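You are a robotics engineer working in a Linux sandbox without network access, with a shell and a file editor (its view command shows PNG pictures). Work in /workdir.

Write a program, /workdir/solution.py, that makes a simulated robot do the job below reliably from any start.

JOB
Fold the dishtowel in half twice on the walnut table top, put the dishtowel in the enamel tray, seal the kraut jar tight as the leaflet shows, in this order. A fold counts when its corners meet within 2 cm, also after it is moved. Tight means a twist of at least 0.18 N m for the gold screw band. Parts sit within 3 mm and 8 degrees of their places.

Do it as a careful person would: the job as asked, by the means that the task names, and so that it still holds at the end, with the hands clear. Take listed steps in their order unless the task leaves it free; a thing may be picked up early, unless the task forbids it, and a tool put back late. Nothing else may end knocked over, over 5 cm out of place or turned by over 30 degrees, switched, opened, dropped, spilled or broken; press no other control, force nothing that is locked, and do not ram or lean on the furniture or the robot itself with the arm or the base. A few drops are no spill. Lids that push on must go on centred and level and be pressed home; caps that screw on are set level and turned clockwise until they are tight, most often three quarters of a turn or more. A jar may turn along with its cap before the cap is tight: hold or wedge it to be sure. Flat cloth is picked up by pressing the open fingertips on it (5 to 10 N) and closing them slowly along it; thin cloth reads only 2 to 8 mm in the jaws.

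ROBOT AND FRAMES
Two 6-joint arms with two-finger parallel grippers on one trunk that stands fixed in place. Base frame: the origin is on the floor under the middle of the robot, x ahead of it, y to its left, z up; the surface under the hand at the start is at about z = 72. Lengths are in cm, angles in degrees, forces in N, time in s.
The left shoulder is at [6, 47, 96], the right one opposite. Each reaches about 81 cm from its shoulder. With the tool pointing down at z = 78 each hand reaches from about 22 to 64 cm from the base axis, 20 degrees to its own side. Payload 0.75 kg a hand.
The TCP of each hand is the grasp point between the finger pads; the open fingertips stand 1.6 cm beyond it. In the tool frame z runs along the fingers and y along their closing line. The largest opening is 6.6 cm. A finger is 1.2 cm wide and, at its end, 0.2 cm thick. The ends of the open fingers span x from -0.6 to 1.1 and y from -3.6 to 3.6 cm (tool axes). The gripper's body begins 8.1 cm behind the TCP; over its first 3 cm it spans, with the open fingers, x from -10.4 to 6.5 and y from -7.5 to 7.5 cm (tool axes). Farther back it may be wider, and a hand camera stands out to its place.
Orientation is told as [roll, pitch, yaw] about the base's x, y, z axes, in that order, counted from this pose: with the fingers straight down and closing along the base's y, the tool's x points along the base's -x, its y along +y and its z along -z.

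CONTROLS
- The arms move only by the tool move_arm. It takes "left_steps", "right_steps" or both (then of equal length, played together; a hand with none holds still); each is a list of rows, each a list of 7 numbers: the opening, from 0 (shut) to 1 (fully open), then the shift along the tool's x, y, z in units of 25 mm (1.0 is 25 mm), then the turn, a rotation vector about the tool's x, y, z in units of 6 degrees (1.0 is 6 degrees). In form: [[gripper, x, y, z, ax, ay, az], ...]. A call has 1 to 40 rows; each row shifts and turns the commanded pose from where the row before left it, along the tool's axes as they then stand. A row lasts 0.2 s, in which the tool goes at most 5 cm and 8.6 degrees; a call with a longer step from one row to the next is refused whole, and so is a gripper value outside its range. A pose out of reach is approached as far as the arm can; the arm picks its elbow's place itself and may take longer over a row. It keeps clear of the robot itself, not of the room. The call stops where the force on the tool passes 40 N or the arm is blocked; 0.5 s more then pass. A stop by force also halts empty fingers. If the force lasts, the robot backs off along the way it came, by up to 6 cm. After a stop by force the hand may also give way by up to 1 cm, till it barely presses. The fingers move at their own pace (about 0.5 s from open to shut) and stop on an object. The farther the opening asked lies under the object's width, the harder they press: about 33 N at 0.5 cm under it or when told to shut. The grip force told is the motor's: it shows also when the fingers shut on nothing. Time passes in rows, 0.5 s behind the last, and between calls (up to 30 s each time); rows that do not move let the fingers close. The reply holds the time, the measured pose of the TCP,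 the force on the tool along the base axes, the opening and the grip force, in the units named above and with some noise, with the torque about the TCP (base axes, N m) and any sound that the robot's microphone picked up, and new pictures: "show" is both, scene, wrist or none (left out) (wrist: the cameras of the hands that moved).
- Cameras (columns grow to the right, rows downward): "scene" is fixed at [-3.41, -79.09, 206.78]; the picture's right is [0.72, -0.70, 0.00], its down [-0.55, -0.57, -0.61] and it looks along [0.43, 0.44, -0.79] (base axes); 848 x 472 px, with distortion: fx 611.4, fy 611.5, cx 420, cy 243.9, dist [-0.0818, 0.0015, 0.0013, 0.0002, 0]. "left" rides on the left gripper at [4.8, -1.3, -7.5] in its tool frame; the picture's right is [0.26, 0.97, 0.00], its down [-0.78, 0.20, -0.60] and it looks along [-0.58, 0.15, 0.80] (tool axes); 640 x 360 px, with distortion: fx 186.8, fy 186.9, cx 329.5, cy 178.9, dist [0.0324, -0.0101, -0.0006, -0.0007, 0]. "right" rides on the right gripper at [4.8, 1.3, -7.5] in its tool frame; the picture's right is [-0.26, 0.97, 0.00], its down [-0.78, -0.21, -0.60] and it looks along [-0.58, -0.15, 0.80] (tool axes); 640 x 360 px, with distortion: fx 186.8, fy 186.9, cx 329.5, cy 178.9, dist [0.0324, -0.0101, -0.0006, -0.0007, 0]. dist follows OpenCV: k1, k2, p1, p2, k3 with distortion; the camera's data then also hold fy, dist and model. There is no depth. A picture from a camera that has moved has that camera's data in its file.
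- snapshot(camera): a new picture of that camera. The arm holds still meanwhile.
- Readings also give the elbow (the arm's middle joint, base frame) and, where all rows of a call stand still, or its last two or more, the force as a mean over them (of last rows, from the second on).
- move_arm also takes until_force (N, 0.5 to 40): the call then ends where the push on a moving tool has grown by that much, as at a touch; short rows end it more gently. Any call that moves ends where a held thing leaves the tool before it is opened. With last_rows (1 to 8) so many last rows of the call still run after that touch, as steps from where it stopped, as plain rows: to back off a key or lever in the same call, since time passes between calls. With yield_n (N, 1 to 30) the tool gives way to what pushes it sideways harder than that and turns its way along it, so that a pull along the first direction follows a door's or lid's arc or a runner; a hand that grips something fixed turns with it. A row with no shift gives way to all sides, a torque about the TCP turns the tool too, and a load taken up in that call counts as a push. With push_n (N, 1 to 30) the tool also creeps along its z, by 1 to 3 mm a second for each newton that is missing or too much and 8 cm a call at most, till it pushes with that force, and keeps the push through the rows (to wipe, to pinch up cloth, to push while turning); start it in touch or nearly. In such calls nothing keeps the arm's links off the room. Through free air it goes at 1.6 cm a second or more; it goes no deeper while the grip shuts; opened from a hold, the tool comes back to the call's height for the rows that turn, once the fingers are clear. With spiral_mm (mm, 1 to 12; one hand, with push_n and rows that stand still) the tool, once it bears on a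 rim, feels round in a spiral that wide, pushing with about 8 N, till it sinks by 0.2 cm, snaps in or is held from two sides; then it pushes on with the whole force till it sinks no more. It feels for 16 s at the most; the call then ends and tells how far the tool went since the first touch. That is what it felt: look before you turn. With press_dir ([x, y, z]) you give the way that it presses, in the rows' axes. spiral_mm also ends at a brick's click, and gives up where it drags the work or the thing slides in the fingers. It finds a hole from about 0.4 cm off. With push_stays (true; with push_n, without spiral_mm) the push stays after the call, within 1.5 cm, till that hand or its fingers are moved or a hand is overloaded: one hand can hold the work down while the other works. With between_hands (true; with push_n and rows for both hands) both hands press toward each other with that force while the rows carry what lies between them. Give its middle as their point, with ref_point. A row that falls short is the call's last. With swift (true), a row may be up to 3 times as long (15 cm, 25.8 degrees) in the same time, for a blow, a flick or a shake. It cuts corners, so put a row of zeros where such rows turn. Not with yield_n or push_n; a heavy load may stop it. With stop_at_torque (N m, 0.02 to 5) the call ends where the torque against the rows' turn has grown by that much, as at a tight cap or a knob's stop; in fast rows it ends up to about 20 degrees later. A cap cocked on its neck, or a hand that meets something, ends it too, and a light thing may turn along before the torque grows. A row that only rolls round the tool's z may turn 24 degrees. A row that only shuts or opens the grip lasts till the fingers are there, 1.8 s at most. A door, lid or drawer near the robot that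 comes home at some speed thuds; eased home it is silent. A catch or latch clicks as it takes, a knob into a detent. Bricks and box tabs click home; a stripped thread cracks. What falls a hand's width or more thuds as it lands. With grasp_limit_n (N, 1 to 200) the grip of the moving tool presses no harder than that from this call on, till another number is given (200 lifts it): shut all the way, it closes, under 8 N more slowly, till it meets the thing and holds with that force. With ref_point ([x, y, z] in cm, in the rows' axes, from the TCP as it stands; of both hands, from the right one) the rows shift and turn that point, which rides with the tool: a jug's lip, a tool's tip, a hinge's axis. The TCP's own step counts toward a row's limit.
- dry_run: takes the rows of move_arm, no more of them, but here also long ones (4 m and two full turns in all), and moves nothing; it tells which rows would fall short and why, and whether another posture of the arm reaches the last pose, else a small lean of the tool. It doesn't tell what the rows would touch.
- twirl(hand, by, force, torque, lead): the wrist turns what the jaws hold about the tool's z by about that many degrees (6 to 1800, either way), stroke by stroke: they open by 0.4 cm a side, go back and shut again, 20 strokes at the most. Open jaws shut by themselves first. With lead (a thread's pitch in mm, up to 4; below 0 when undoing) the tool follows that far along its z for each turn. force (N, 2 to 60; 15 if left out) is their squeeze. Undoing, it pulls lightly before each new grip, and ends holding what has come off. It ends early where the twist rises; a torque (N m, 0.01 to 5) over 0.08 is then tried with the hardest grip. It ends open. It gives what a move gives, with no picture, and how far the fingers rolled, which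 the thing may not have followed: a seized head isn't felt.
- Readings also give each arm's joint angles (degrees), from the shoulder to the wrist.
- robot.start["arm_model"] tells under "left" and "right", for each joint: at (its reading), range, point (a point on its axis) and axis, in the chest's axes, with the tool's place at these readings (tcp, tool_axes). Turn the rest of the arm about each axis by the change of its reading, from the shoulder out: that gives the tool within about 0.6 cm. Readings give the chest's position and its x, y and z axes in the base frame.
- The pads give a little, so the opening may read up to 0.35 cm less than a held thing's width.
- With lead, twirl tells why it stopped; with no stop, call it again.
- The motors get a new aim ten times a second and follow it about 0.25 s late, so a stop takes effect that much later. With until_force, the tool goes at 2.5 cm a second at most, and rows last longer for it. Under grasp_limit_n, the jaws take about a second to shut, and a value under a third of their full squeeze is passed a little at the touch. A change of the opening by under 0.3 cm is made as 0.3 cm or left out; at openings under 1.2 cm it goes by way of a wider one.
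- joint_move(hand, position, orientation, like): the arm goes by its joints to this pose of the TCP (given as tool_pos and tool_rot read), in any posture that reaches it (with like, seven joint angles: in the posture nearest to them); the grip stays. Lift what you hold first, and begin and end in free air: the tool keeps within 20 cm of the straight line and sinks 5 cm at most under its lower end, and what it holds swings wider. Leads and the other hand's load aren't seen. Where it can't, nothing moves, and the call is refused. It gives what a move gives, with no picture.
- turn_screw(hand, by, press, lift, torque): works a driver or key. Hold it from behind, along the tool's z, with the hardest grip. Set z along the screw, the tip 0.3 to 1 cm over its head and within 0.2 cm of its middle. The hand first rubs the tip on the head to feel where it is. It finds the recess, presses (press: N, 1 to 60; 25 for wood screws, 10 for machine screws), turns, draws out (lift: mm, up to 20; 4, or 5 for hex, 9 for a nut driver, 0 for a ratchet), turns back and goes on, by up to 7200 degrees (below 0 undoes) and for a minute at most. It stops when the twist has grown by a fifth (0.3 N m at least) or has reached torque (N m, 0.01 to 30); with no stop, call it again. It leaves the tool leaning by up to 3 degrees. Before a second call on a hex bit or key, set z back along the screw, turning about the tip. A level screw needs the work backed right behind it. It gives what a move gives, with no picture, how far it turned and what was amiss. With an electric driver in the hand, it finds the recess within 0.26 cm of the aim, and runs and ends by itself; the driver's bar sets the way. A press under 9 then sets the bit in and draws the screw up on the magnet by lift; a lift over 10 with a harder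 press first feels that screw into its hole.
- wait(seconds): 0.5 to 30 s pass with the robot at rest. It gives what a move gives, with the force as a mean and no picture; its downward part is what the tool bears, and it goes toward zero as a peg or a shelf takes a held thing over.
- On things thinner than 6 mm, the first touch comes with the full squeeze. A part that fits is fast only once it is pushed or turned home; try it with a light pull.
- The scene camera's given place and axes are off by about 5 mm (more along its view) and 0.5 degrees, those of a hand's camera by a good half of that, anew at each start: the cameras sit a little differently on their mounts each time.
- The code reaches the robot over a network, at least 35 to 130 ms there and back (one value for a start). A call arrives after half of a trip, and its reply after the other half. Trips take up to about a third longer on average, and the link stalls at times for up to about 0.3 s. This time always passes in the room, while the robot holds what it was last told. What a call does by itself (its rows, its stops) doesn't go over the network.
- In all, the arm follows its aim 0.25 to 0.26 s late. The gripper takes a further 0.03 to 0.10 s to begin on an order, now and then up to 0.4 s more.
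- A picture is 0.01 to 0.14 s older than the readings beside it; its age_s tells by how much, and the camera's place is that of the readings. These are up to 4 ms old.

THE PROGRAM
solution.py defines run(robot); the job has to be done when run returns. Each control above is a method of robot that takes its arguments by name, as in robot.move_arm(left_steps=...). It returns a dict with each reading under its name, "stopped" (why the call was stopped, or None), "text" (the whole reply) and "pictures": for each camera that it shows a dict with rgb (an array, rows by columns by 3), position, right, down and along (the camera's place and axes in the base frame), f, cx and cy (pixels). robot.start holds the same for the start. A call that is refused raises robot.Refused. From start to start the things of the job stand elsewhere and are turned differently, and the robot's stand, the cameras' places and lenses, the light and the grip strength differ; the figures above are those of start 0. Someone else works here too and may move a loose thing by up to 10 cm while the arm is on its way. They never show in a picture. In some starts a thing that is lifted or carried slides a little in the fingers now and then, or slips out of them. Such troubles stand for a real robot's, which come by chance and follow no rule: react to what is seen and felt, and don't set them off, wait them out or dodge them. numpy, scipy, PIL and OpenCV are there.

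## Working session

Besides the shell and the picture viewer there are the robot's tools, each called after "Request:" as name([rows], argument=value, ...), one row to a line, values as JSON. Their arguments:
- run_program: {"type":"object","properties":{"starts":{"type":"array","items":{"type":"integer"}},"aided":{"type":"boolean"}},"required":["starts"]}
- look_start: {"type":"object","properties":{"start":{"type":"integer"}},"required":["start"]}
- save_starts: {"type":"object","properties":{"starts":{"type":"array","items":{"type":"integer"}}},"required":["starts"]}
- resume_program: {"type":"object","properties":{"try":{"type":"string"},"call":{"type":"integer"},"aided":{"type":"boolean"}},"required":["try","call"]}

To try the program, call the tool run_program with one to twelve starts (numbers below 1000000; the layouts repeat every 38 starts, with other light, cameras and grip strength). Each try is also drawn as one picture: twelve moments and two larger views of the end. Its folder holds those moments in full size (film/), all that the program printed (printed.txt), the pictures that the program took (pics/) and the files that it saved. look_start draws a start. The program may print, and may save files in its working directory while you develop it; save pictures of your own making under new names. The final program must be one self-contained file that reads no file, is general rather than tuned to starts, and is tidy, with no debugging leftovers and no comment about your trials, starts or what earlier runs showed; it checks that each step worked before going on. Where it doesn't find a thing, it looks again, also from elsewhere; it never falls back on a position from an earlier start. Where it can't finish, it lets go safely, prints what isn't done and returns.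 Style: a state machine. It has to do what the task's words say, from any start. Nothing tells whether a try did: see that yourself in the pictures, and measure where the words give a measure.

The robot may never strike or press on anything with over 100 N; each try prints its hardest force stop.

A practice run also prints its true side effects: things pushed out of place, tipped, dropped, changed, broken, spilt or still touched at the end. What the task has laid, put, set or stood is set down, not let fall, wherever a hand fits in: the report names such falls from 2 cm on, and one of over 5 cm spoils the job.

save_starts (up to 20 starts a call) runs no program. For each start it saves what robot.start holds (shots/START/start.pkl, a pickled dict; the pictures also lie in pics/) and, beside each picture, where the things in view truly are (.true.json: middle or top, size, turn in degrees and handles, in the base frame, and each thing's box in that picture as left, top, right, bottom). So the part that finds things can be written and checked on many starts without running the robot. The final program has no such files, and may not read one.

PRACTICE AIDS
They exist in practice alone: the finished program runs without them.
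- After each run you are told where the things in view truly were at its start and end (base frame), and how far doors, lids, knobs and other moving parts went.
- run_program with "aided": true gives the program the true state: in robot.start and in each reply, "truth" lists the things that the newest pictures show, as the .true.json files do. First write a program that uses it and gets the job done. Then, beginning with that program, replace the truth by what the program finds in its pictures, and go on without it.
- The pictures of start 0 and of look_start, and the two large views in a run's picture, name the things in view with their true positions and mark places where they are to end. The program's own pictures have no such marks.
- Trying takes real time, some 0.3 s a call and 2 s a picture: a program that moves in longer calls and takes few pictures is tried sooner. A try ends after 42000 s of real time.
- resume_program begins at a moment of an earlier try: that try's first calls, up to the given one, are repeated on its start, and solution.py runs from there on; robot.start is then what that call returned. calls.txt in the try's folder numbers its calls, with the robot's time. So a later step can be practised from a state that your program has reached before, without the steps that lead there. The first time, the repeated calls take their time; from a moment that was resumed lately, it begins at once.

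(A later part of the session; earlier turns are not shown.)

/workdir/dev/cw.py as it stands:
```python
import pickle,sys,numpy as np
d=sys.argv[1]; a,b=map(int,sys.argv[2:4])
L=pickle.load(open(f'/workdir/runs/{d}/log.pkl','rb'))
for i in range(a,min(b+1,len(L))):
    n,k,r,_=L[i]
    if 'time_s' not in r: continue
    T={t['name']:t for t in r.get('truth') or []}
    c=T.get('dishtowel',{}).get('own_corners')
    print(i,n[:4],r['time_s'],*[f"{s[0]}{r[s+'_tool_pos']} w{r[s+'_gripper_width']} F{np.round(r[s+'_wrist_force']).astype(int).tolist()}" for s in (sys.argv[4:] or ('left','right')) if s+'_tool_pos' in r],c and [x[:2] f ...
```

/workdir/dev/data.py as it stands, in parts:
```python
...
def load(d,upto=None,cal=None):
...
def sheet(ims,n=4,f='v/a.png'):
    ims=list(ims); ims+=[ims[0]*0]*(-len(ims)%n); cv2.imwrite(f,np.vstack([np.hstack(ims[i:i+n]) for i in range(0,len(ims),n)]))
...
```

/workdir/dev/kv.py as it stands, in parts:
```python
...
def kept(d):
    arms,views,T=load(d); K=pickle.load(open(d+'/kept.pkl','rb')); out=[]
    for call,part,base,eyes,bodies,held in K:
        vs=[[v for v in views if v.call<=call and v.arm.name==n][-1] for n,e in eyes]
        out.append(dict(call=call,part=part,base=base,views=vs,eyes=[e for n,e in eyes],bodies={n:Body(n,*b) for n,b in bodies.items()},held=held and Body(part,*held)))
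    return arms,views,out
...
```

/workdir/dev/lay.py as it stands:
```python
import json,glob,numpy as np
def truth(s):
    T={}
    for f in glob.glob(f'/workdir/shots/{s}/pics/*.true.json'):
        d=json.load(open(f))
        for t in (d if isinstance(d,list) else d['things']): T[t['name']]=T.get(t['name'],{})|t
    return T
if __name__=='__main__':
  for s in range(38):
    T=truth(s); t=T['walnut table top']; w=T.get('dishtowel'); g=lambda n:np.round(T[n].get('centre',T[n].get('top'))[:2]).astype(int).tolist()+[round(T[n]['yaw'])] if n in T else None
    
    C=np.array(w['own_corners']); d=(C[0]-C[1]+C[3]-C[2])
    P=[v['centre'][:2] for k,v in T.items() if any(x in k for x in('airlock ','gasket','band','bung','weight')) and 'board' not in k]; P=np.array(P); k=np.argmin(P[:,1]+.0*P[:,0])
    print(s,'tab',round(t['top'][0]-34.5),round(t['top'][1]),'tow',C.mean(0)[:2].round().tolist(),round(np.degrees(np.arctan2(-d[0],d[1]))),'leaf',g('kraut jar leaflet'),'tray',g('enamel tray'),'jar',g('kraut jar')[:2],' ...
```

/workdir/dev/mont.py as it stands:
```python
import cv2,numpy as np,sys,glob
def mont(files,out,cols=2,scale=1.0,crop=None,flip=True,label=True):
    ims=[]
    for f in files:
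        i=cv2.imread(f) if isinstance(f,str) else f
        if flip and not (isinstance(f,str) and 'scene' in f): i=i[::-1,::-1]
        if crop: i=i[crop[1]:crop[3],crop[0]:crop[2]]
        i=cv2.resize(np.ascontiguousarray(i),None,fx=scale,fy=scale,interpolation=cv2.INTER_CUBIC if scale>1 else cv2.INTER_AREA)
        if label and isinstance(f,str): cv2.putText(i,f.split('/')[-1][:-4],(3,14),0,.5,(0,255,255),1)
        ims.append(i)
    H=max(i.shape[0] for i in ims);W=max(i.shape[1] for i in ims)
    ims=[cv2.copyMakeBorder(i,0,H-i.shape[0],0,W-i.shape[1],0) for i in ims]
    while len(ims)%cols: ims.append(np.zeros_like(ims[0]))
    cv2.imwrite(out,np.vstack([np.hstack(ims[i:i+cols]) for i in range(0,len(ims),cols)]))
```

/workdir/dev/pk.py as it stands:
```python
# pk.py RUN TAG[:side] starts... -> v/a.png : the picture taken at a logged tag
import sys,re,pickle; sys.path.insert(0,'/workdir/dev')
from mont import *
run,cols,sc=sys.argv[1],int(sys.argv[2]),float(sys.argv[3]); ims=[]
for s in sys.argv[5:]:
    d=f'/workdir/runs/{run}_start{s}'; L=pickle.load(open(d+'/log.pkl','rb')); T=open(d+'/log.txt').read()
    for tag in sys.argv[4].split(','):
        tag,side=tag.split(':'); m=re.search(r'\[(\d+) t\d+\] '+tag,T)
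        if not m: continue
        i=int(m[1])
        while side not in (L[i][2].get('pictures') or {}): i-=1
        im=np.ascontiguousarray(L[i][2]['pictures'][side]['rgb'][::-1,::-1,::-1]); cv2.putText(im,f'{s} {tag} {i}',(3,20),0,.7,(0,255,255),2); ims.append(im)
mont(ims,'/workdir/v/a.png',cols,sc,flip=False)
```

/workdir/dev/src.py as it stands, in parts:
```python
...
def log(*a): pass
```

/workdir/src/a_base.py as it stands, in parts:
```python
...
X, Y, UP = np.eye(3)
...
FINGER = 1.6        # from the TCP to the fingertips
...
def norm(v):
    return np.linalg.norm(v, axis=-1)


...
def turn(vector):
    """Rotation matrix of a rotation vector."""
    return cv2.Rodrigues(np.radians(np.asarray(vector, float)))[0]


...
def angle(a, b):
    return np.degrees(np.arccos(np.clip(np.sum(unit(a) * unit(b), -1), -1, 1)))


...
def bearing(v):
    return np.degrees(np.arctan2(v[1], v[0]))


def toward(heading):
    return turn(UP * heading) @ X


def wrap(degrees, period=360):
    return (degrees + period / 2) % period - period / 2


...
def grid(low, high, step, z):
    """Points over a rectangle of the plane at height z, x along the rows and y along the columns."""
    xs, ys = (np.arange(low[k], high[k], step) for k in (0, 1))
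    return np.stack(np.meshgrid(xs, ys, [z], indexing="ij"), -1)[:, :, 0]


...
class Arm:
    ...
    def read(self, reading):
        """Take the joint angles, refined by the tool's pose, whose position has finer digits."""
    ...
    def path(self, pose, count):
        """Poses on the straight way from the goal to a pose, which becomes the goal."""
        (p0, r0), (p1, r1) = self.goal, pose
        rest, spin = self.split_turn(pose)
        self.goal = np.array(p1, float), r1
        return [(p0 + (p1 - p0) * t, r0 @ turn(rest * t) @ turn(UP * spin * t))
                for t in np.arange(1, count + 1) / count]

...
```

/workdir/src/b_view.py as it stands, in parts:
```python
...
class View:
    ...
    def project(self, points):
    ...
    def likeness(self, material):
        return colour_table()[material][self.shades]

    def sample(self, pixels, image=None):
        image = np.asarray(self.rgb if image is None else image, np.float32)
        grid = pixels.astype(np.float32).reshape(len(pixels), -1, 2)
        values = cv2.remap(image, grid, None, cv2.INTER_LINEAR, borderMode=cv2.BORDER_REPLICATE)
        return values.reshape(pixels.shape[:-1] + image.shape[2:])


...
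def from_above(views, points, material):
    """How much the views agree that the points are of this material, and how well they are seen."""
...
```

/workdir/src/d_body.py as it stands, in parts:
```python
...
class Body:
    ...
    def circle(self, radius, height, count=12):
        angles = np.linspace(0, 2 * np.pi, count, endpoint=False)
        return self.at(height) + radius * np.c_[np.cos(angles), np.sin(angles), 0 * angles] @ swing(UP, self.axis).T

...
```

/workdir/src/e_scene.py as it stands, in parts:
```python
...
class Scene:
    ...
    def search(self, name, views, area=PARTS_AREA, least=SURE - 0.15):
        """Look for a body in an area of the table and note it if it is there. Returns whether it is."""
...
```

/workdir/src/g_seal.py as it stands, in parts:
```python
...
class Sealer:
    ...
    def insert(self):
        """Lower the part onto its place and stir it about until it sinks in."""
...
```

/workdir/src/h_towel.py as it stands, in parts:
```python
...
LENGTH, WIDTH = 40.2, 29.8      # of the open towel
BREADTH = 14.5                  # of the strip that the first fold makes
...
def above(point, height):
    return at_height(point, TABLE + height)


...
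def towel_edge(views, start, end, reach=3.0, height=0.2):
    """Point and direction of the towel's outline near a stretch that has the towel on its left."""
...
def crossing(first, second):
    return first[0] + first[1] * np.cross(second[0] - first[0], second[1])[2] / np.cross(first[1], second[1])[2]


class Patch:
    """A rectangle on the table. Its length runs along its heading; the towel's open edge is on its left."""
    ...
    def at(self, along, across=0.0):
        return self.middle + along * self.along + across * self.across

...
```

```bash
cd /workdir; python3 - <<'E'
import sys; sys.path.insert(0,'dev')
from lay import *
for s in (0,2,3,5,6,8,21):
    w=truth(s)['dishtowel']; C=np.array(w['own_corners']); n=np.linalg.norm
    print(s,C[:,:2].round(2).tolist(),[round(n(C[i]-C[(i+1)%4]),2) for i in range(4)],round(n(C[0]-C[2]),2),round(n(C[1]-C[3]),2))
print(truth(0)['dishtowel'])
E
tail -30 runs/034_start3/printed.txt
```

```text
0 [[35.7, 15.8], [35.7, -24.4], [65.5, -25.4], [65.4, 14.9]] [np.float64(40.2), np.float64(29.82), np.float64(40.3), np.float64(29.71)] 50.85 49.26
2 [[29.8, 12.3], [27.8, -27.9], [57.4, -30.4], [59.4, 9.8]] [np.float64(40.25), np.float64(29.71), np.float64(40.25), np.float64(29.71)] 50.84 49.19
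3 [[30.7, 20.8], [30.7, -19.4], [60.5, -20.4], [60.4, 19.9]] [np.float64(40.2), np.float64(29.82), np.float64(40.3), np.float64(29.71)] 50.85 49.26
5 [[28.0, 20.0], [29.8, -20.1], [59.5, -19.8], [57.7, 20.4]] [np.float64(40.14), np.float64(29.7), np.float64(40.24), np.float64(29.7)] 50.76 49.18
6 [[30.7, 14.3], [32.5, -25.8], [62.2, -25.6], [60.4, 14.6]] [np.float64(40.14), np.float64(29.7), np.float64(40.24), np.float64(29.7)] 50.84 49.1
8 [[34.2, 10.0], [34.0, -30.2], [63.7, -31.4], [63.9, 8.9]] [np.float64(40.2), np.float64(29.72), np.float64(40.3), np.float64(29.72)] 50.84 49.22
21 [[23.6, 17.3], [20.6, -22.8], [50.2, -26.0], [53.1, 14.1]] [np.float64(40.21), np.float64(29.77), np.float64(40.2), np.float64(29.67)] 50.82 49.17
{'name': 'dishtowel', 'centre': [50.9, -5.1, 72.1], 'corners': [[35.7, 15.8, 72.1], [35.7, -24.4, 72.1], [65.5, -25.4, 72.1], [65.4, 14.9, 72.1]], 'top_z': 72.2, 'own_corners': [[35.7, 15.8, 72.1], [35.7, -24.4, 72.1], [65.5, -25.4, 72.1], [65.4, 14.9, 72.1]], 'lies_open': 1.0, 'box': [120, 50, 322, 214]}
```

```bash
cd /workdir; python3 dev/pk.py 034 3 0.8 dragged:left,gripped:right,landed:right 3 5 44 11
```

```text
(no output)
```

View /workdir/v/a.png

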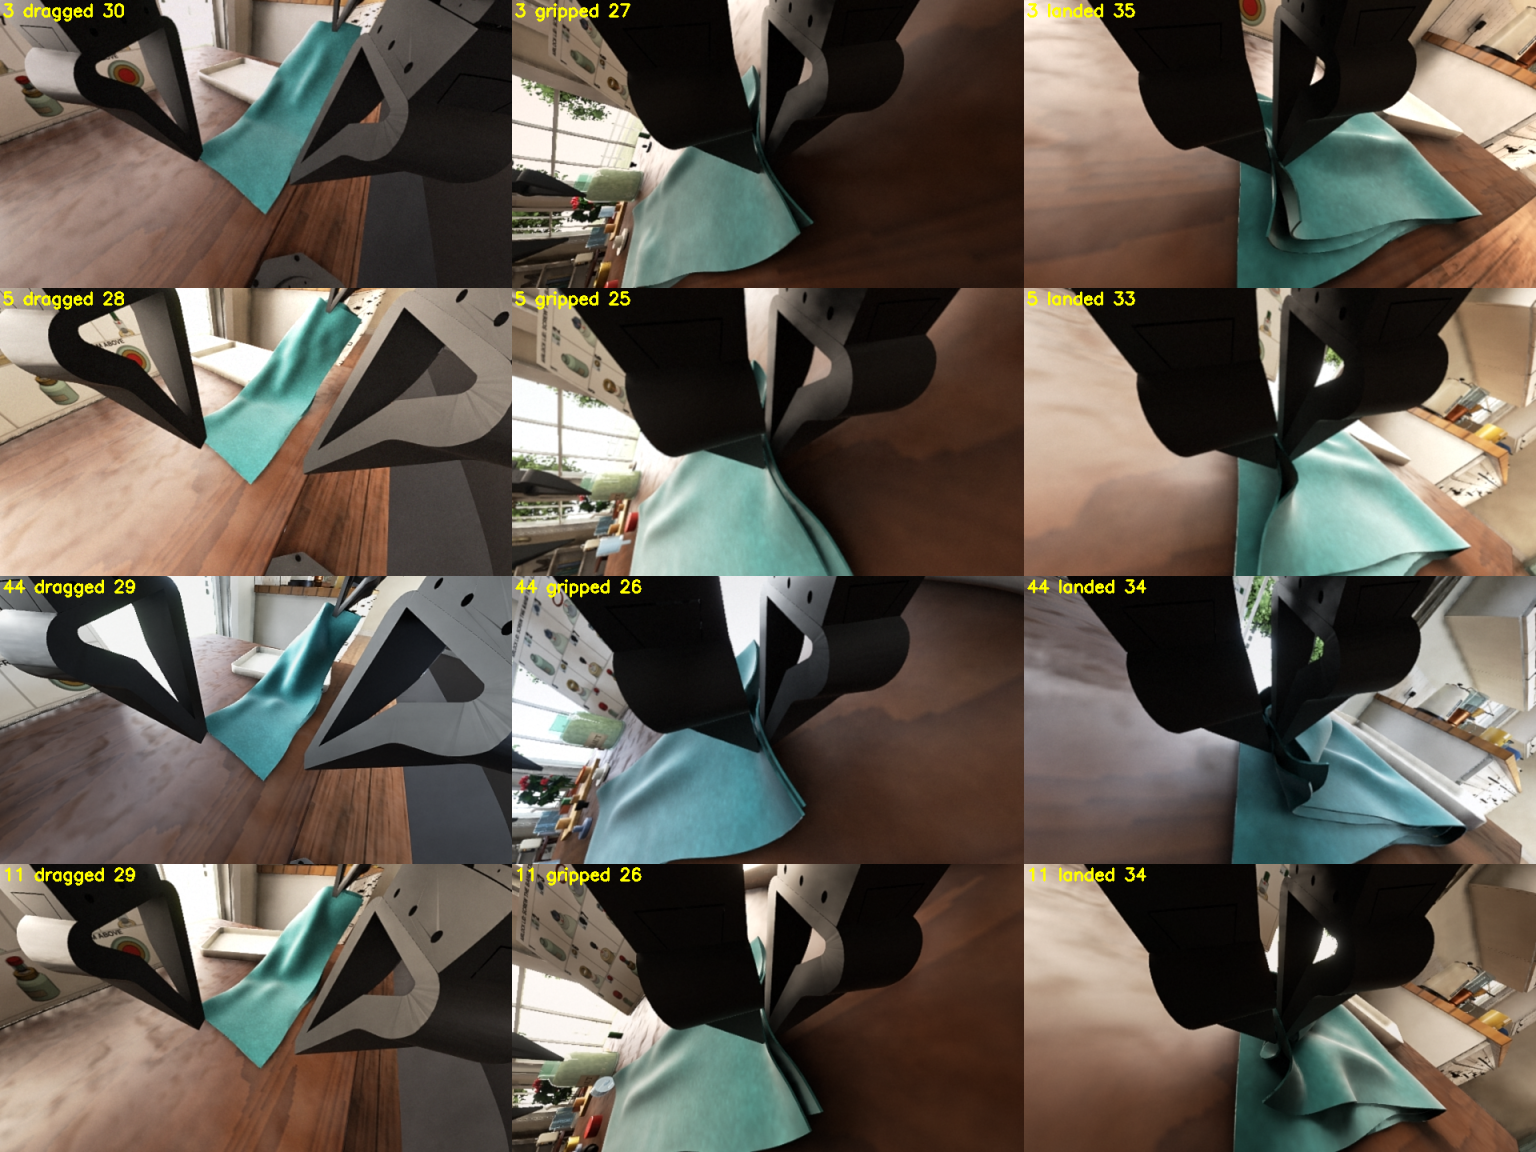

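```bash
cd /workdir; cat dev/src.py; cat > dev/ins.py <<'E'
import os,pickle,re,sys
exec(open('/workdir/dev/data.py').read())
run=sys.argv[1]
for s in map(int,sys.argv[2:]):
    d=f'/workdir/runs/{run}_start{s}'; arms,views,T=load(d); K={}
    for k in pickle.load(open(d+'/kept.pkl','rb')): K.setdefault(k[1],k)
    cal=pickle.load(open(f'/workdir/dev/cal/{s}.v2','rb'))[0]
    for a,c in zip(arms,cal): a.white=c[3]
    out=[]
    for tag in('slid','gripped'):
        i,_,p,C,H=K[tag]; p=Patch(*p); v=[v for v in views if v.call==i][0]; tip=v.tool[0]+FINGER*v.tool[1][:,2]
        try:
            e=towel_edge([v],p.at(12-LENGTH/2,BREADTH/2),p.at(3-LENGTH/2,BREADTH/2),3,.3); x=crossing(e,(p.at(2.4-LENGTH/2),p.across))
            out+=[tag,round((x-p.middle)@p.across,2),round(wrap(bearing(-e[1])-p.heading))]
        except Trouble as t: out+=[tag,'fail']
    g=((C[1]+C[2])/2-p.middle)@p.across; ta=(tip-p.middle)@p.across; dist=norm((C[1]+C[2])/2-tip)
    i,_,p2,C2,H=K['landed']; v=[v for v in views if v.call==i][0]; tip2=v.tool[0]+FINGER*v.tool[1][:,2]; C3=K['packet'][3]
    hd=float(re.search(r'landing \[.*\] (\S+)',open(d+'/log.txt').read())[1]); u=toward(hd+90); w=toward(hd)
    print(s,*out,'true',round(g,2),'tip',round(ta,2),'inset',round(g-ta,2),'3d',round(dist,2),'| landed inset',((C3[[1,2]]-tip2)@u).round(2),'depth',((C3[[1,2]]-tip2)@w).round(2),'grip depth',((tip-C[[1,2]])@p.along).round(2),'roll',round(angle(v.tool[1][:,2],-UP)),re.search(r'left corner err (.*) head',open(d+'/log.txt').read())[1])
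E
OMP_NUM_THREADS=1 python3 dev/ins.py 034 0 2 3 4 5 6 8 11 13 14 44
```

```text
import glob,pickle,sys,time,os
exec(''.join(open(f).read() for f in sorted(glob.glob('/workdir/src/[a-y]_*.py'))))
np.set_printoptions(precision=2,suppress=True,linewidth=190)
def log(*a): pass
0 slid 7.36 -3 gripped 7.2 -3 true 6.55 tip 3.41 inset 3.14 3d 3.67 | landed inset [3.17 3.07] depth [2.29 2.58] grip depth [1.3 1.9] roll 35 -0.19 0.24
2 slid 7.37 -3 gripped 7.19 -3 true 5.75 tip 3.29 inset 2.46 3d 3.05 | landed inset [2.64 2.14] depth [2.66 2.96] grip depth [1.13 1.53] roll 37 -0.22 0.7
3 slid 7.45 -3 gripped 7.35 -3 true 6.7 tip 2.12 inset 4.58 3d 5.01 | landed inset [4.43 4.32] depth [2.25 2.35] grip depth [1.7 2.2] roll 20 0.42 0.24
4 slid fail gripped fail true 9.56 tip 1.41 inset 8.15 3d 8.21 | landed inset [4.15 7.98] depth [-0.15 -0.31] grip depth [0.12 0.64] roll 37 0.41 0.41
5 slid fail gripped fail true 6.2 tip 0.45 inset 5.75 3d 5.97 | landed inset [6.19 5.54] depth [1.58 2.14] grip depth [1.15 2.05] roll 37 0.2 0.77
6 slid 7.67 -5 gripped 7.49 -3 true 6.65 tip 3.27 inset 3.38 3d 3.76 | landed inset [3.67 3.37] depth [2.57 2.76] grip depth [0.83 1.83] roll 35 -0.17 0.29
8 slid 7.11 0 gripped 6.9 0 true 6.55 tip 3.13 inset 3.42 3d 4.2 | landed inset [3.16 3.46] depth [3.16 2.09] grip depth [2.59 1.99] roll 36 13.0 23.6
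11 slid 7.91 -4 gripped fail true 7.35 tip 2.01 inset 5.34 3d 5.6 | landed inset [0.   4.81] depth [0.15 2.34] grip depth [1.12 2.02] roll 37 0.05 0.28
13 slid fail gripped fail true 7.65 tip 0.55 inset 7.1 3d 7.3 | landed inset [2.82 6.16] depth [0.28 1.47] grip depth [1.4  2.03] roll 40 0.0 0.2
14 slid 9.64 -8 gripped 9.43 -8 true 8.75 tip 4.33 inset 4.42 3d 4.48 | landed inset [4.8 4.6] depth [1.2 1.4] grip depth [0.37 0.87] roll 35 0.18 0.69
44 slid 7.28 -3 gripped 6.92 2 true 6.45 tip 1.94 inset 4.51 3d 4.81 | landed inset [4.27 3.79] depth [2.9  3.13] grip depth [1.27 1.47] roll 40 -0.12 0.4
```

```bash
cd /workdir; sed -n '/^def from_above/,/^def /p' src/b_view.py; cat > dev/ins2.py <<'E'
import os,pickle,re,sys
exec(open('/workdir/dev/data.py').read())
run=sys.argv[1]; ims=[]
for s in map(int,sys.argv[2:]):
    d=f'/workdir/runs/{run}_start{s}'; arms,views,T=load(d); K={}
    for k in pickle.load(open(d+'/kept.pkl','rb')): K.setdefault(k[1],k)
    cal=pickle.load(open(f'/workdir/dev/cal/{s}.v2','rb'))[0]
    for a,c in zip(arms,cal): a.white=c[3]
    out=[]
    for tag in('slid','gripped'):
        i,_,p,C,H=K[tag]; p=Patch(*p); v=[v for v in views if v.call==i][0]; tip=v.tool[0]+FINGER*v.tool[1][:,2]
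        if tag=='slid': tip=tip-v.tool[1][:,1]*3.3
        G=grid((-6,0),(6,10),.1,0); P=above(tip,1.5)+G@turn(UP*p.heading).T
        t,seen=from_above([v],P,'towel'); m=ndimage.binary_opening((t>.5)&(seen>.02),iterations=2); lab,n=ndimage.label(m); m=lab==np.argmax(np.bincount(lab[m]))
        k=np.argmax(np.where(m,G[...,1]-.8*G[...,0],-99)); c=G.reshape(-1,3)[k]
        im=np.ascontiguousarray(v.sample(v.project(P),v.rgb).astype(np.uint8)[...,::-1]); im[m^ndimage.binary_erosion(m)]=(0,255,255); im.reshape(-1,3)[k]=(0,0,255); ims.append(cv2.resize(im,None,fx=2,fy=2))
        out+=[tag,c[:2],'true',np.array([((C[[1,2]]-tip)@u).mean() for u in(p.along,p.across)])]
    i,_,p2,C2,H=K['landed']; v=[v for v in views if v.call==i][0]; tip2=v.tool[0]+FINGER*v.tool[1][:,2]; C3=K['packet'][3]
    hd=float(re.search(r'landing \[.*\] (\S+)',open(d+'/log.txt').read())[1]); u=toward(hd+90); w=toward(hd)
    print(s,*out,'| landed',((C3[[1,2]]-tip2)@w).mean().round(2),((C3[[1,2]]-tip2)@u).round(2))
sheet(ims,8)
E
OMP_NUM_THREADS=1 python3 dev/ins2.py 034 0 2 3 4 5 6 8 11 13 14 44
```

```text
def from_above(views, points, material):
    """How much the views agree that the points are of this material, and how well they are seen."""
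    total, seen = np.zeros((2,) + points.shape[:-1])
    for view in views:
        pixels, reach = view.project(points), view.eye - points
        weight = view.shows(pixels) * np.maximum(unit(reach)[..., 2], 0) ** 2 * 20 / norm(reach)
        total += weight * view.sample(pixels, view.likeness(material))
        seen += weight
    return total / (seen + 1e-3), seen


def feature_tracks(views):
0 slid [-1.2  3.3] true [-1.04  3.56] gripped [-1.1  3.1] true [-1.6   3.14] | landed 2.44 [3.17 3.07]
2 slid [-0.6  3.3] true [-0.88  2.64] gripped [-0.3  3.5] true [-1.33  2.46] | landed 2.81 [2.64 2.14]
3 slid [-1.3  4.8] true [-1.24  4.85] gripped [-1.4  4.6] true [-1.95  4.58] | landed 2.3 [4.43 4.32]
4 slid [-0.1  6.3] true [0.61 8.3 ] gripped [-1.2  5.7] true [-0.38  8.15] | landed -0.23 [4.15 7.98]
5 slid [-1.7  6. ] true [-1.06  6.1 ] gripped [-2.3  5.6] true [-1.6   5.75] | landed 1.86 [6.19 5.54]
6 slid [-0.6  4. ] true [-0.8   3.83] gripped [-0.1  3.9] true [-1.33  3.38] | landed 2.67 [3.67 3.37]
8 slid [-1.5  3.4] true [-1.64  3.91] gripped [-0.9  3.4] true [-2.29  3.42] | landed 2.63 [3.16 3.46]
11 slid [-1.   4.9] true [-0.85  5.56] gripped [-0.9  5.3] true [-1.57  5.34] | landed 1.24 [0.   4.81]
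13 slid [-1.5  6.4] true [-1.1   7.36] gripped [-2.1  6. ] true [-1.72  7.1 ] | landed 0.87 [2.82 6.16]
14 slid [-0.6  4.5] true [-0.15  4.57] gripped [-0.4  4.6] true [-0.62  4.42] | landed 1.3 [4.8 4.6]
44 slid [-1.5  4.4] true [-1.06  4.77] gripped [-1.2  4.6] true [-1.37  4.51] | landed 3.01 [4.27 3.79]
```

View /workdir/v/a.png

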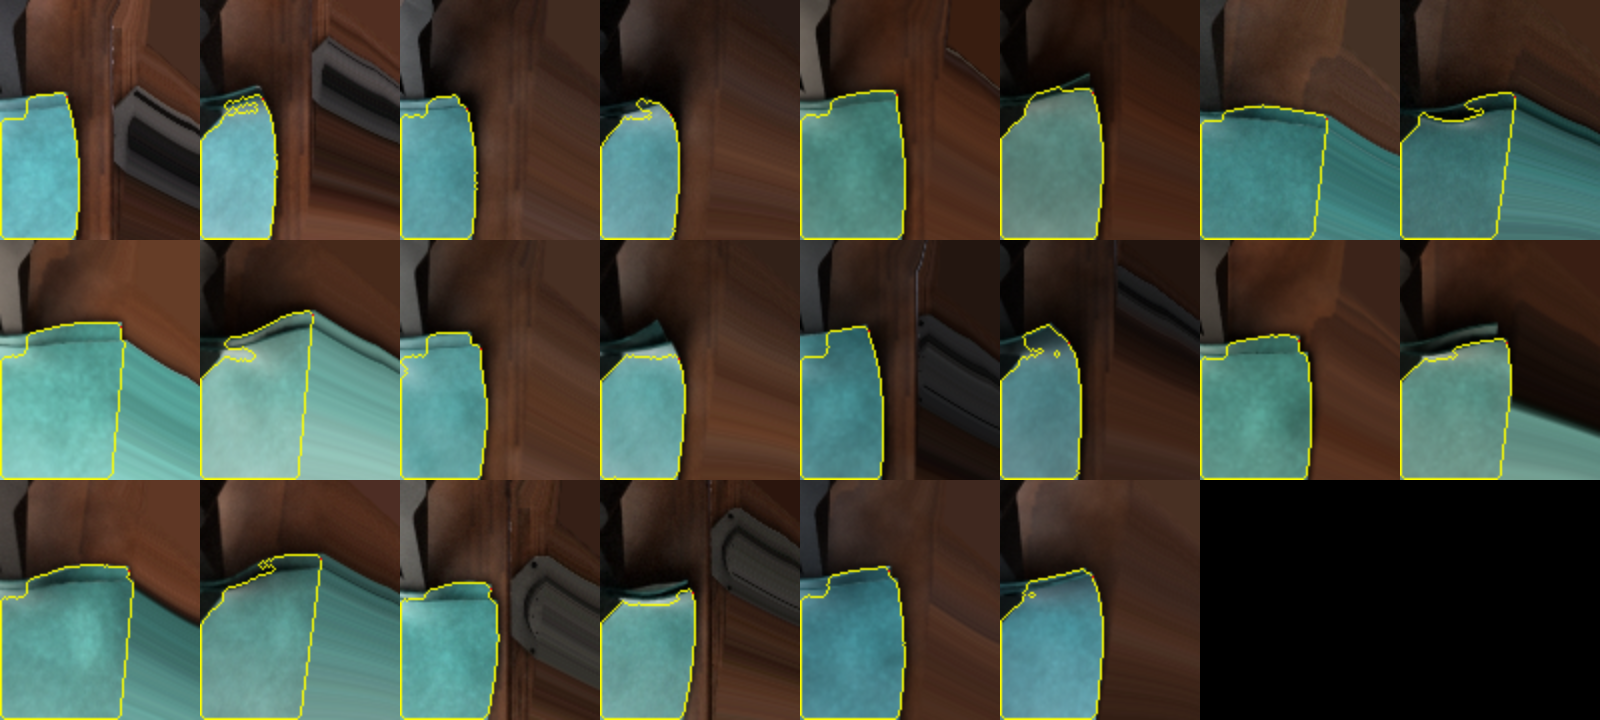

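```bash
cd /workdir; for s in 0 2 7 8 14 44; do echo == $s; grep -E 'draw|strip|flat|on towel|shove|tray|roll' runs/034_start$s/log.txt | cut -c1-150; done; python3 dev/cw.py runs/034_start8 4 16 | cut -c1-260; cat dev/roll.py
```

```text
== 0
[2 t5] draw [-2.  0.  0.] [0, 0]
[5 t15] strip [38.5  -6.78  0.  ] 90 2.7500000000000036 (np.float64(2.4000000000000004), array([ 38.5 , -10.67,   0.  ]))
[9 t21] flat err [ 0.14 -0.45] -0.3 39.7 30.1
[20 t48] roll 40
[42 t95] shove [3. 6.] 28 0
[55 t124] tray 136 34 -17 [12]
== 2
[2 t5] draw [0. 0. 0.] [0, 0]
[2 t5] strip [35.5  -9.05  0.  ] 90 3.3726292321775633 (np.float64(1.8), array([35.5 , -6.95,  0.  ]))
[6 t13] flat err [-0.18 -0.85] -1.4 39.8 29.9
[17 t47] roll 46
[39 t96] shove [3. 2.] 16 0
[52 t129] tray 106 31 -1 [14]
== 7
[2 t5] draw [0. 0. 0.] [0, 0]
[2 t5] strip [32.5  -3.48  0.  ] 90 1.7500000000000036 (np.float64(8.4), array([32.5 , -7.37,  0.  ]))
[6 t13] flat err [ 1.22 -0.43] 3.5 40.1 27.8
[17 t46] roll 46
[39 t99] shove [2. 3.] 1 0
[51 t141] tray 134 31 -40 [14]
== 8
[2 t5] draw [-6.  0.  0.] [0, 0]
[5 t17] strip [ 34.   -10.67   0.  ] 90 3.1730924683474333 (np.float64(2.0), array([ 34.  , -10.57,   0.  ]))
[9 t22] flat err [ 1.   -0.16] -1.9 39.8 29.6
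[20 t55] roll 46
[42 t107] shove [15.  8.] 4 0
[56 t143] tray 96 33 8 [14]
== 14
[2 t6] draw [0. 0. 0.] [0, 0]
[2 t6] strip [34.  -4.2  0. ] 90 3.2090519754228026 (np.float64(8.4), array([34. , -8.1,  0. ]))
[6 t13] flat err [ 0.29 -0.2 ] -1.2 39.5 29.0
[17 t46] roll 36
[39 t93] shove [3. 7.] 15 0
[51 t130] tray 134 32 -30 [14]
== 44
[2 t6] draw [0. 0. 0.] [0, 0]
[2 t6] strip [35.5  -5.58  0.  ] 90 4.409041614911892 (np.float64(2.0), array([35.5 , -5.47,  0.  ]))
[6 t14] flat err [ 0.23 -0.79] -0.8 39.9 30.0
[16 t44] roll 46
[38 t90] shove [-0.  6.] 14 0
[50 t119] tray 100 33 -1 [14]
import pickle,sys,glob,numpy as np
from src import *
np.set_printoptions(precision=2,suppress=True)
for d in sorted(glob.glob('/workdir/runs/%s_start*'%sys.argv[1])):
    L=pickle.load(open(d+'/log.pkl','rb')); cal=pickle.load(open(d+'/cal.pkl','rb'))
    arms=[Arm(n,L[0][2]) for n in('left','right')]
    for a,c in zip(arms,cal): a.offsets,a.sag,a.mount=c
    i=next(i for i,l in enumerate(L) if 'grasp_limit_n' in l[1]); o=[]
    for a in arms:
        s=''
        for j in(i-2,i-1,i,i+1):
            a.read(L[j][2]); p,R=a.pose; s+=f" {np.degrees(R[2,1])*np.sign(R[0,1]):+.1f}"
            if j==i-1: s+=f"(z{(p+1.6*R[:,2])[2]-72:.2f} F{a.force[2]:.0f})"
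            if j==i: s+=f"(w{a.width:.2f})"
        o.append(f"x{p[0]:.0f} tilt{angle(R[:,2],-UP):.0f}"+s+f" w{a.width:.2f}")
    print(d.split('start')[1].rjust(2),' | '.join(o))Traceback (most recent call last):
  File "/workdir/dev/cw.py", line 3, in <module>
    L=pickle.load(open(f'/workdir/runs/{d}/log.pkl','rb'))
                  ~~~~^^^^^^^^^^^^^^^^^^^^^^^^^^^^^^^^^^^
FileNotFoundError: [Errno 2] No such file or directory: '/workdir/runs/runs/034_start8/log.pkl'
```

```bash
cd /workdir; cat > dev/fl.py <<'E'
import os,pickle,re,sys
exec(open('/workdir/dev/data.py').read())
run=sys.argv[1]; ims=[]
for s in map(int,sys.argv[2:]):
    d=f'/workdir/runs/{run}_start{s}'; arms,views,T=load(d); K={}
    for k in pickle.load(open(d+'/kept.pkl','rb')): K.setdefault(k[1],k)
    cal=pickle.load(open(f'/workdir/dev/cal/{s}.v2','rb'))[0]
    for a,c in zip(arms,cal): a.white=c[3]
    i,_,p,C,H=K['flat']; p=Patch(*p); vs=[v for v in views if i-1<=v.call<=i]
    for v in vs:
        im=np.ascontiguousarray(v.rgb[...,::-1]); l=v.likeness('towel'); im[(l>.5)^ndimage.binary_erosion(l>.5)]=(0,255,255)
        for c in C: cv2.circle(im,tuple(v.project(c).astype(int).tolist()),4,(0,0,255),1)
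        ims.append(im[::-1,::-1])
sheet(ims,2)
E
OMP_NUM_THREADS=1 python3 dev/fl.py 034 7 8 14
```

```text
(no output)
```

View /workdir/v/a.png

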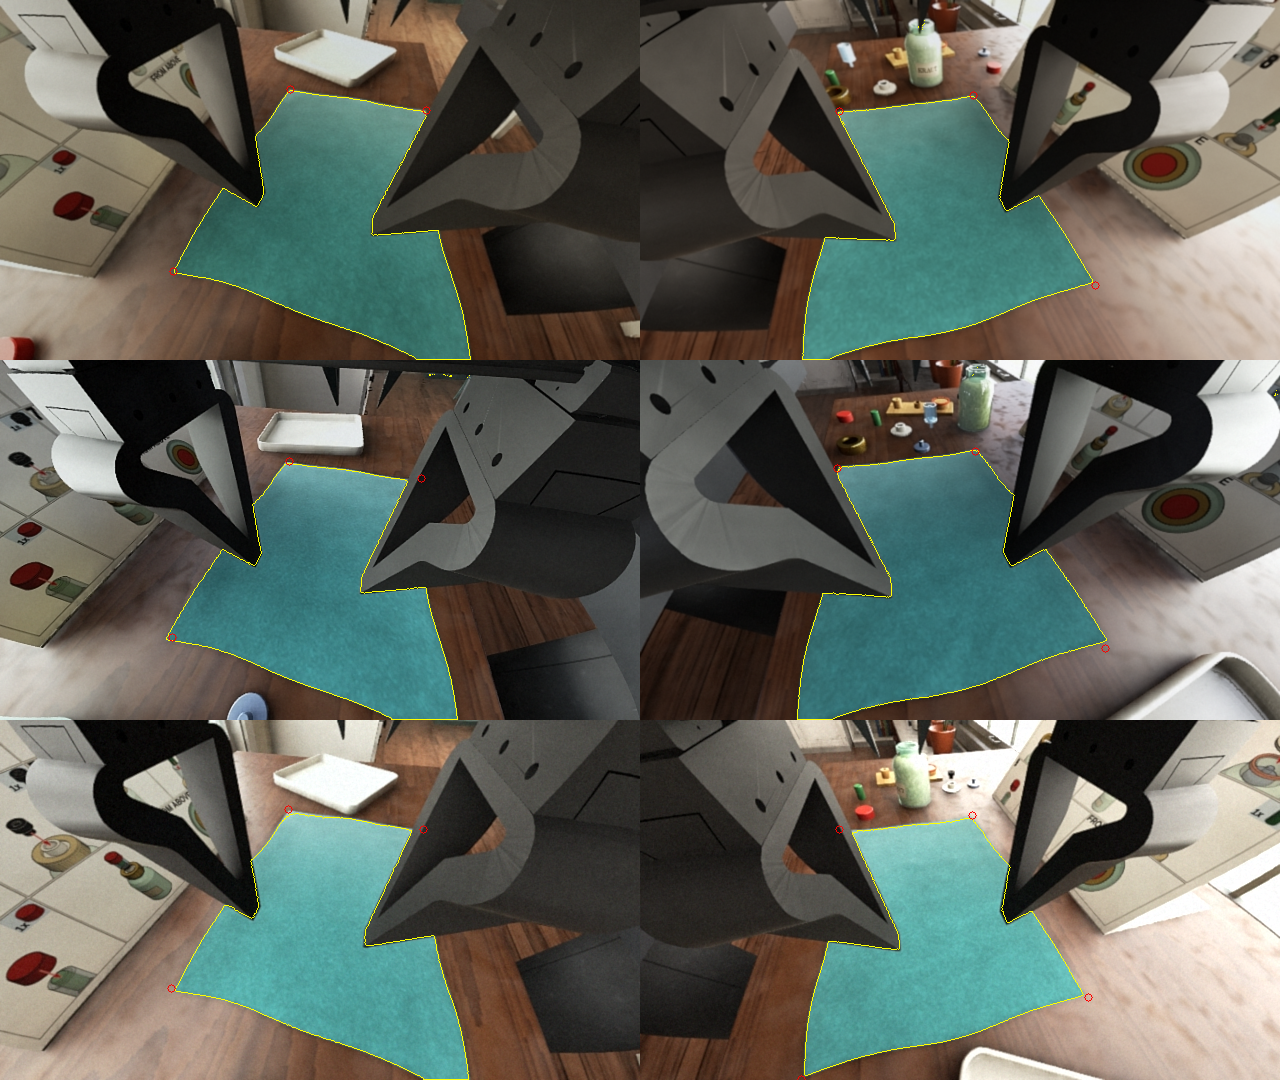

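```bash
cd /workdir/runs; python3 - <<'E'
import glob,os,re,collections
R=collections.defaultdict(list)
for d in sorted(glob.glob('0[23]*_start*')):
    try:
        t=float(re.findall(r't(\d+)\]',open(d+'/log.txt').read())[-1]); fs=glob.glob(d+'/**',recursive=True); m=[os.path.getmtime(f) for f in fs if os.path.isfile(f)]
        R[d[:3]].append((t,min(m),os.path.getmtime(d+'/log.pkl'),max(m)))
    except Exception as e: pass
for r,v in R.items():
    t0=min(x[1] for x in v); print(r,len(v),' '.join(f"{x[0]:.0f}s:{(x[1]-t0)/60:.0f}-{(x[2]-t0)/60:.0f}" for x in v),'end',round((max(x[3] for x in v)-t0)/60))
E
ls 034_start3; ls 034_start3/pics | head -3; cd ..; python3 - <<'E'
import sys; sys.path.insert(0,'dev')
from lay import *
print([(truth(s)['walnut table top'].get('yaw')) for s in range(38)]); print(truth(3)['walnut table top'])
E
```

```text
020 12 85s:0-29976570 31s:0-29976567 30s:0-29976567 30s:0-29976568 95s:0-29976570 87s:0-29976570 32s:0-29976568 86s:0-29976570 32s:0-29976568 86s:0-29976569 31s:0-29976568 88s:0-29976570 end 29976570
021 6 78s:0-29976639 306s:0-29976655 80s:0-29976639 296s:0-29976655 81s:0-29976638 82s:0-29976639 end 29976655
022 6 80s:0-29976678 475s:0-29976703 86s:0-29976679 477s:0-29976703 500s:0-29976704 91s:0-29976679 end 29976704
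023 5 445s:0-29976758 758s:0-29976785 408s:0-29976754 721s:0-29976774 745s:0-29976778 end 29976785
024 12 26s:0-29976952 197s:0-29976976 149s:0-29976973 52s:0-29976957 178s:0-29976975 99s:0-29976961 61s:0-29976958 153s:0-29976975 152s:0-29976969 152s:0-29976972 158s:0-29976974 173s:0-29976971 end 29976976
025 12 45s:0-29977010 144s:0-29977029 56s:0-29977012 160s:0-29977024 184s:0-29977028 50s:0-29977011 143s:0-29977025 171s:0-29977026 148s:0-29977025 150s:0-29977024 147s:0-29977022 126s:0-29977020 end 29977029
026 12 180s:0-29977086 5s:0-29977056 86s:0-29977071 176s:0-29977083 109s:0-29977071 108s:0-29977076 173s:0-29977082 194s:0-29977086 109s:0-29977074 65s:0-29977066 110s:0-29977073 130s:0-29977079 end 29977086
027 12 60s:0-29977155 61s:0-29977155 55s:0-29977153 150s:0-29977169 118s:0-29977164 144s:0-29977169 150s:0-29977169 128s:0-29977166 131s:0-29977167 60s:0-29977154 53s:0-29977153 136s:0-29977167 end 29977169
028 12 58s:0-29977237 60s:0-29977238 126s:0-29977249 124s:0-29977243 62s:0-29977238 70s:0-29977238 96s:0-29977241 120s:0-29977241 59s:0-29977237 123s:0-29977242 60s:0-29977237 60s:0-29977237 end 29977249
029 12 117s:0-29977306 123s:0-29977309 120s:0-29977307 134s:0-29977310 134s:0-29977309 118s:0-29977304 76s:0-29977298 126s:0-29977308 95s:0-29977304 132s:0-29977312 103s:0-29977302 111s:0-29977305 end 29977312
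030 12 104s:0-29977347 164s:0-29977352 143s:0-29977351 98s:0-29977346 156s:0-29977353 150s:0-29977352 139s:0-29977352 97s:0-29977346 135s:0-29977351 96s:0-29977346 142s:0-29977351 110s:0-29977348 end 29977353
031 12 139s:0-29977386 138s:0-29977386 152s:0-29977386 142s:0-29977388 147s:0-29977386 142s:0-29977386 145s:0-29977386 159s:0-29977389 140s:0-29977386 147s:0-29977387 175s:0-29977388 160s:0-29977388 end 29977389
032 12 146s:0-29977534 136s:0-29977533 185s:0-29977536 150s:0-29977536 174s:0-29977536 65s:0-29977525 155s:0-29977536 164s:0-29977536 140s:0-29977533 166s:0-29977536 62s:0-29977525 169s:0-29977536 end 29977536
033 12 67s:0-29977594 58s:0-29977593 60s:0-29977594 63s:0-29977595 62s:0-29977593 55s:0-29977592 54s:0-29977593 61s:0-29977594 60s:0-29977594 63s:0-29977593 62s:0-29977593 70s:0-29977597 end 29977597
034 12 142s:0-29977621 139s:0-29977622 138s:0-29977622 149s:0-29977622 147s:0-29977623 140s:0-29977622 136s:0-29977622 137s:0-29977622 138s:0-29977623 143s:0-29977622 160s:0-29977623 161s:0-29977623 end 29977623
cal.pkl
calls.txt
film
film.png
kept.pkl
log.pkl
log.txt
pics
printed.txt
solution.py
000_left.json
000_left.png
000_right.json
[-90.0, -90.0, -90.0, -90.0, -90.0, -90.0, -90.0, -90.0, -90.0, -90.0, -90.0, -90.0, -90.0, -90.0, -90.0, -90.0, -90.0, -90.0, -90.0, -90.0, -90.0, -90.0, -90.0, -90.0, -90.0, -90.0, -90.0, -90.0, -90.0, -90.0, -90.0, -90.0, -90.0, -90.0, -90.0, -90.0, -90.0, -90.0]
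{'name': 'walnut table top', 'top': [59.0, 2.0, 72.0], 'size': [119.0, 69.0], 'yaw': -90.0}
```

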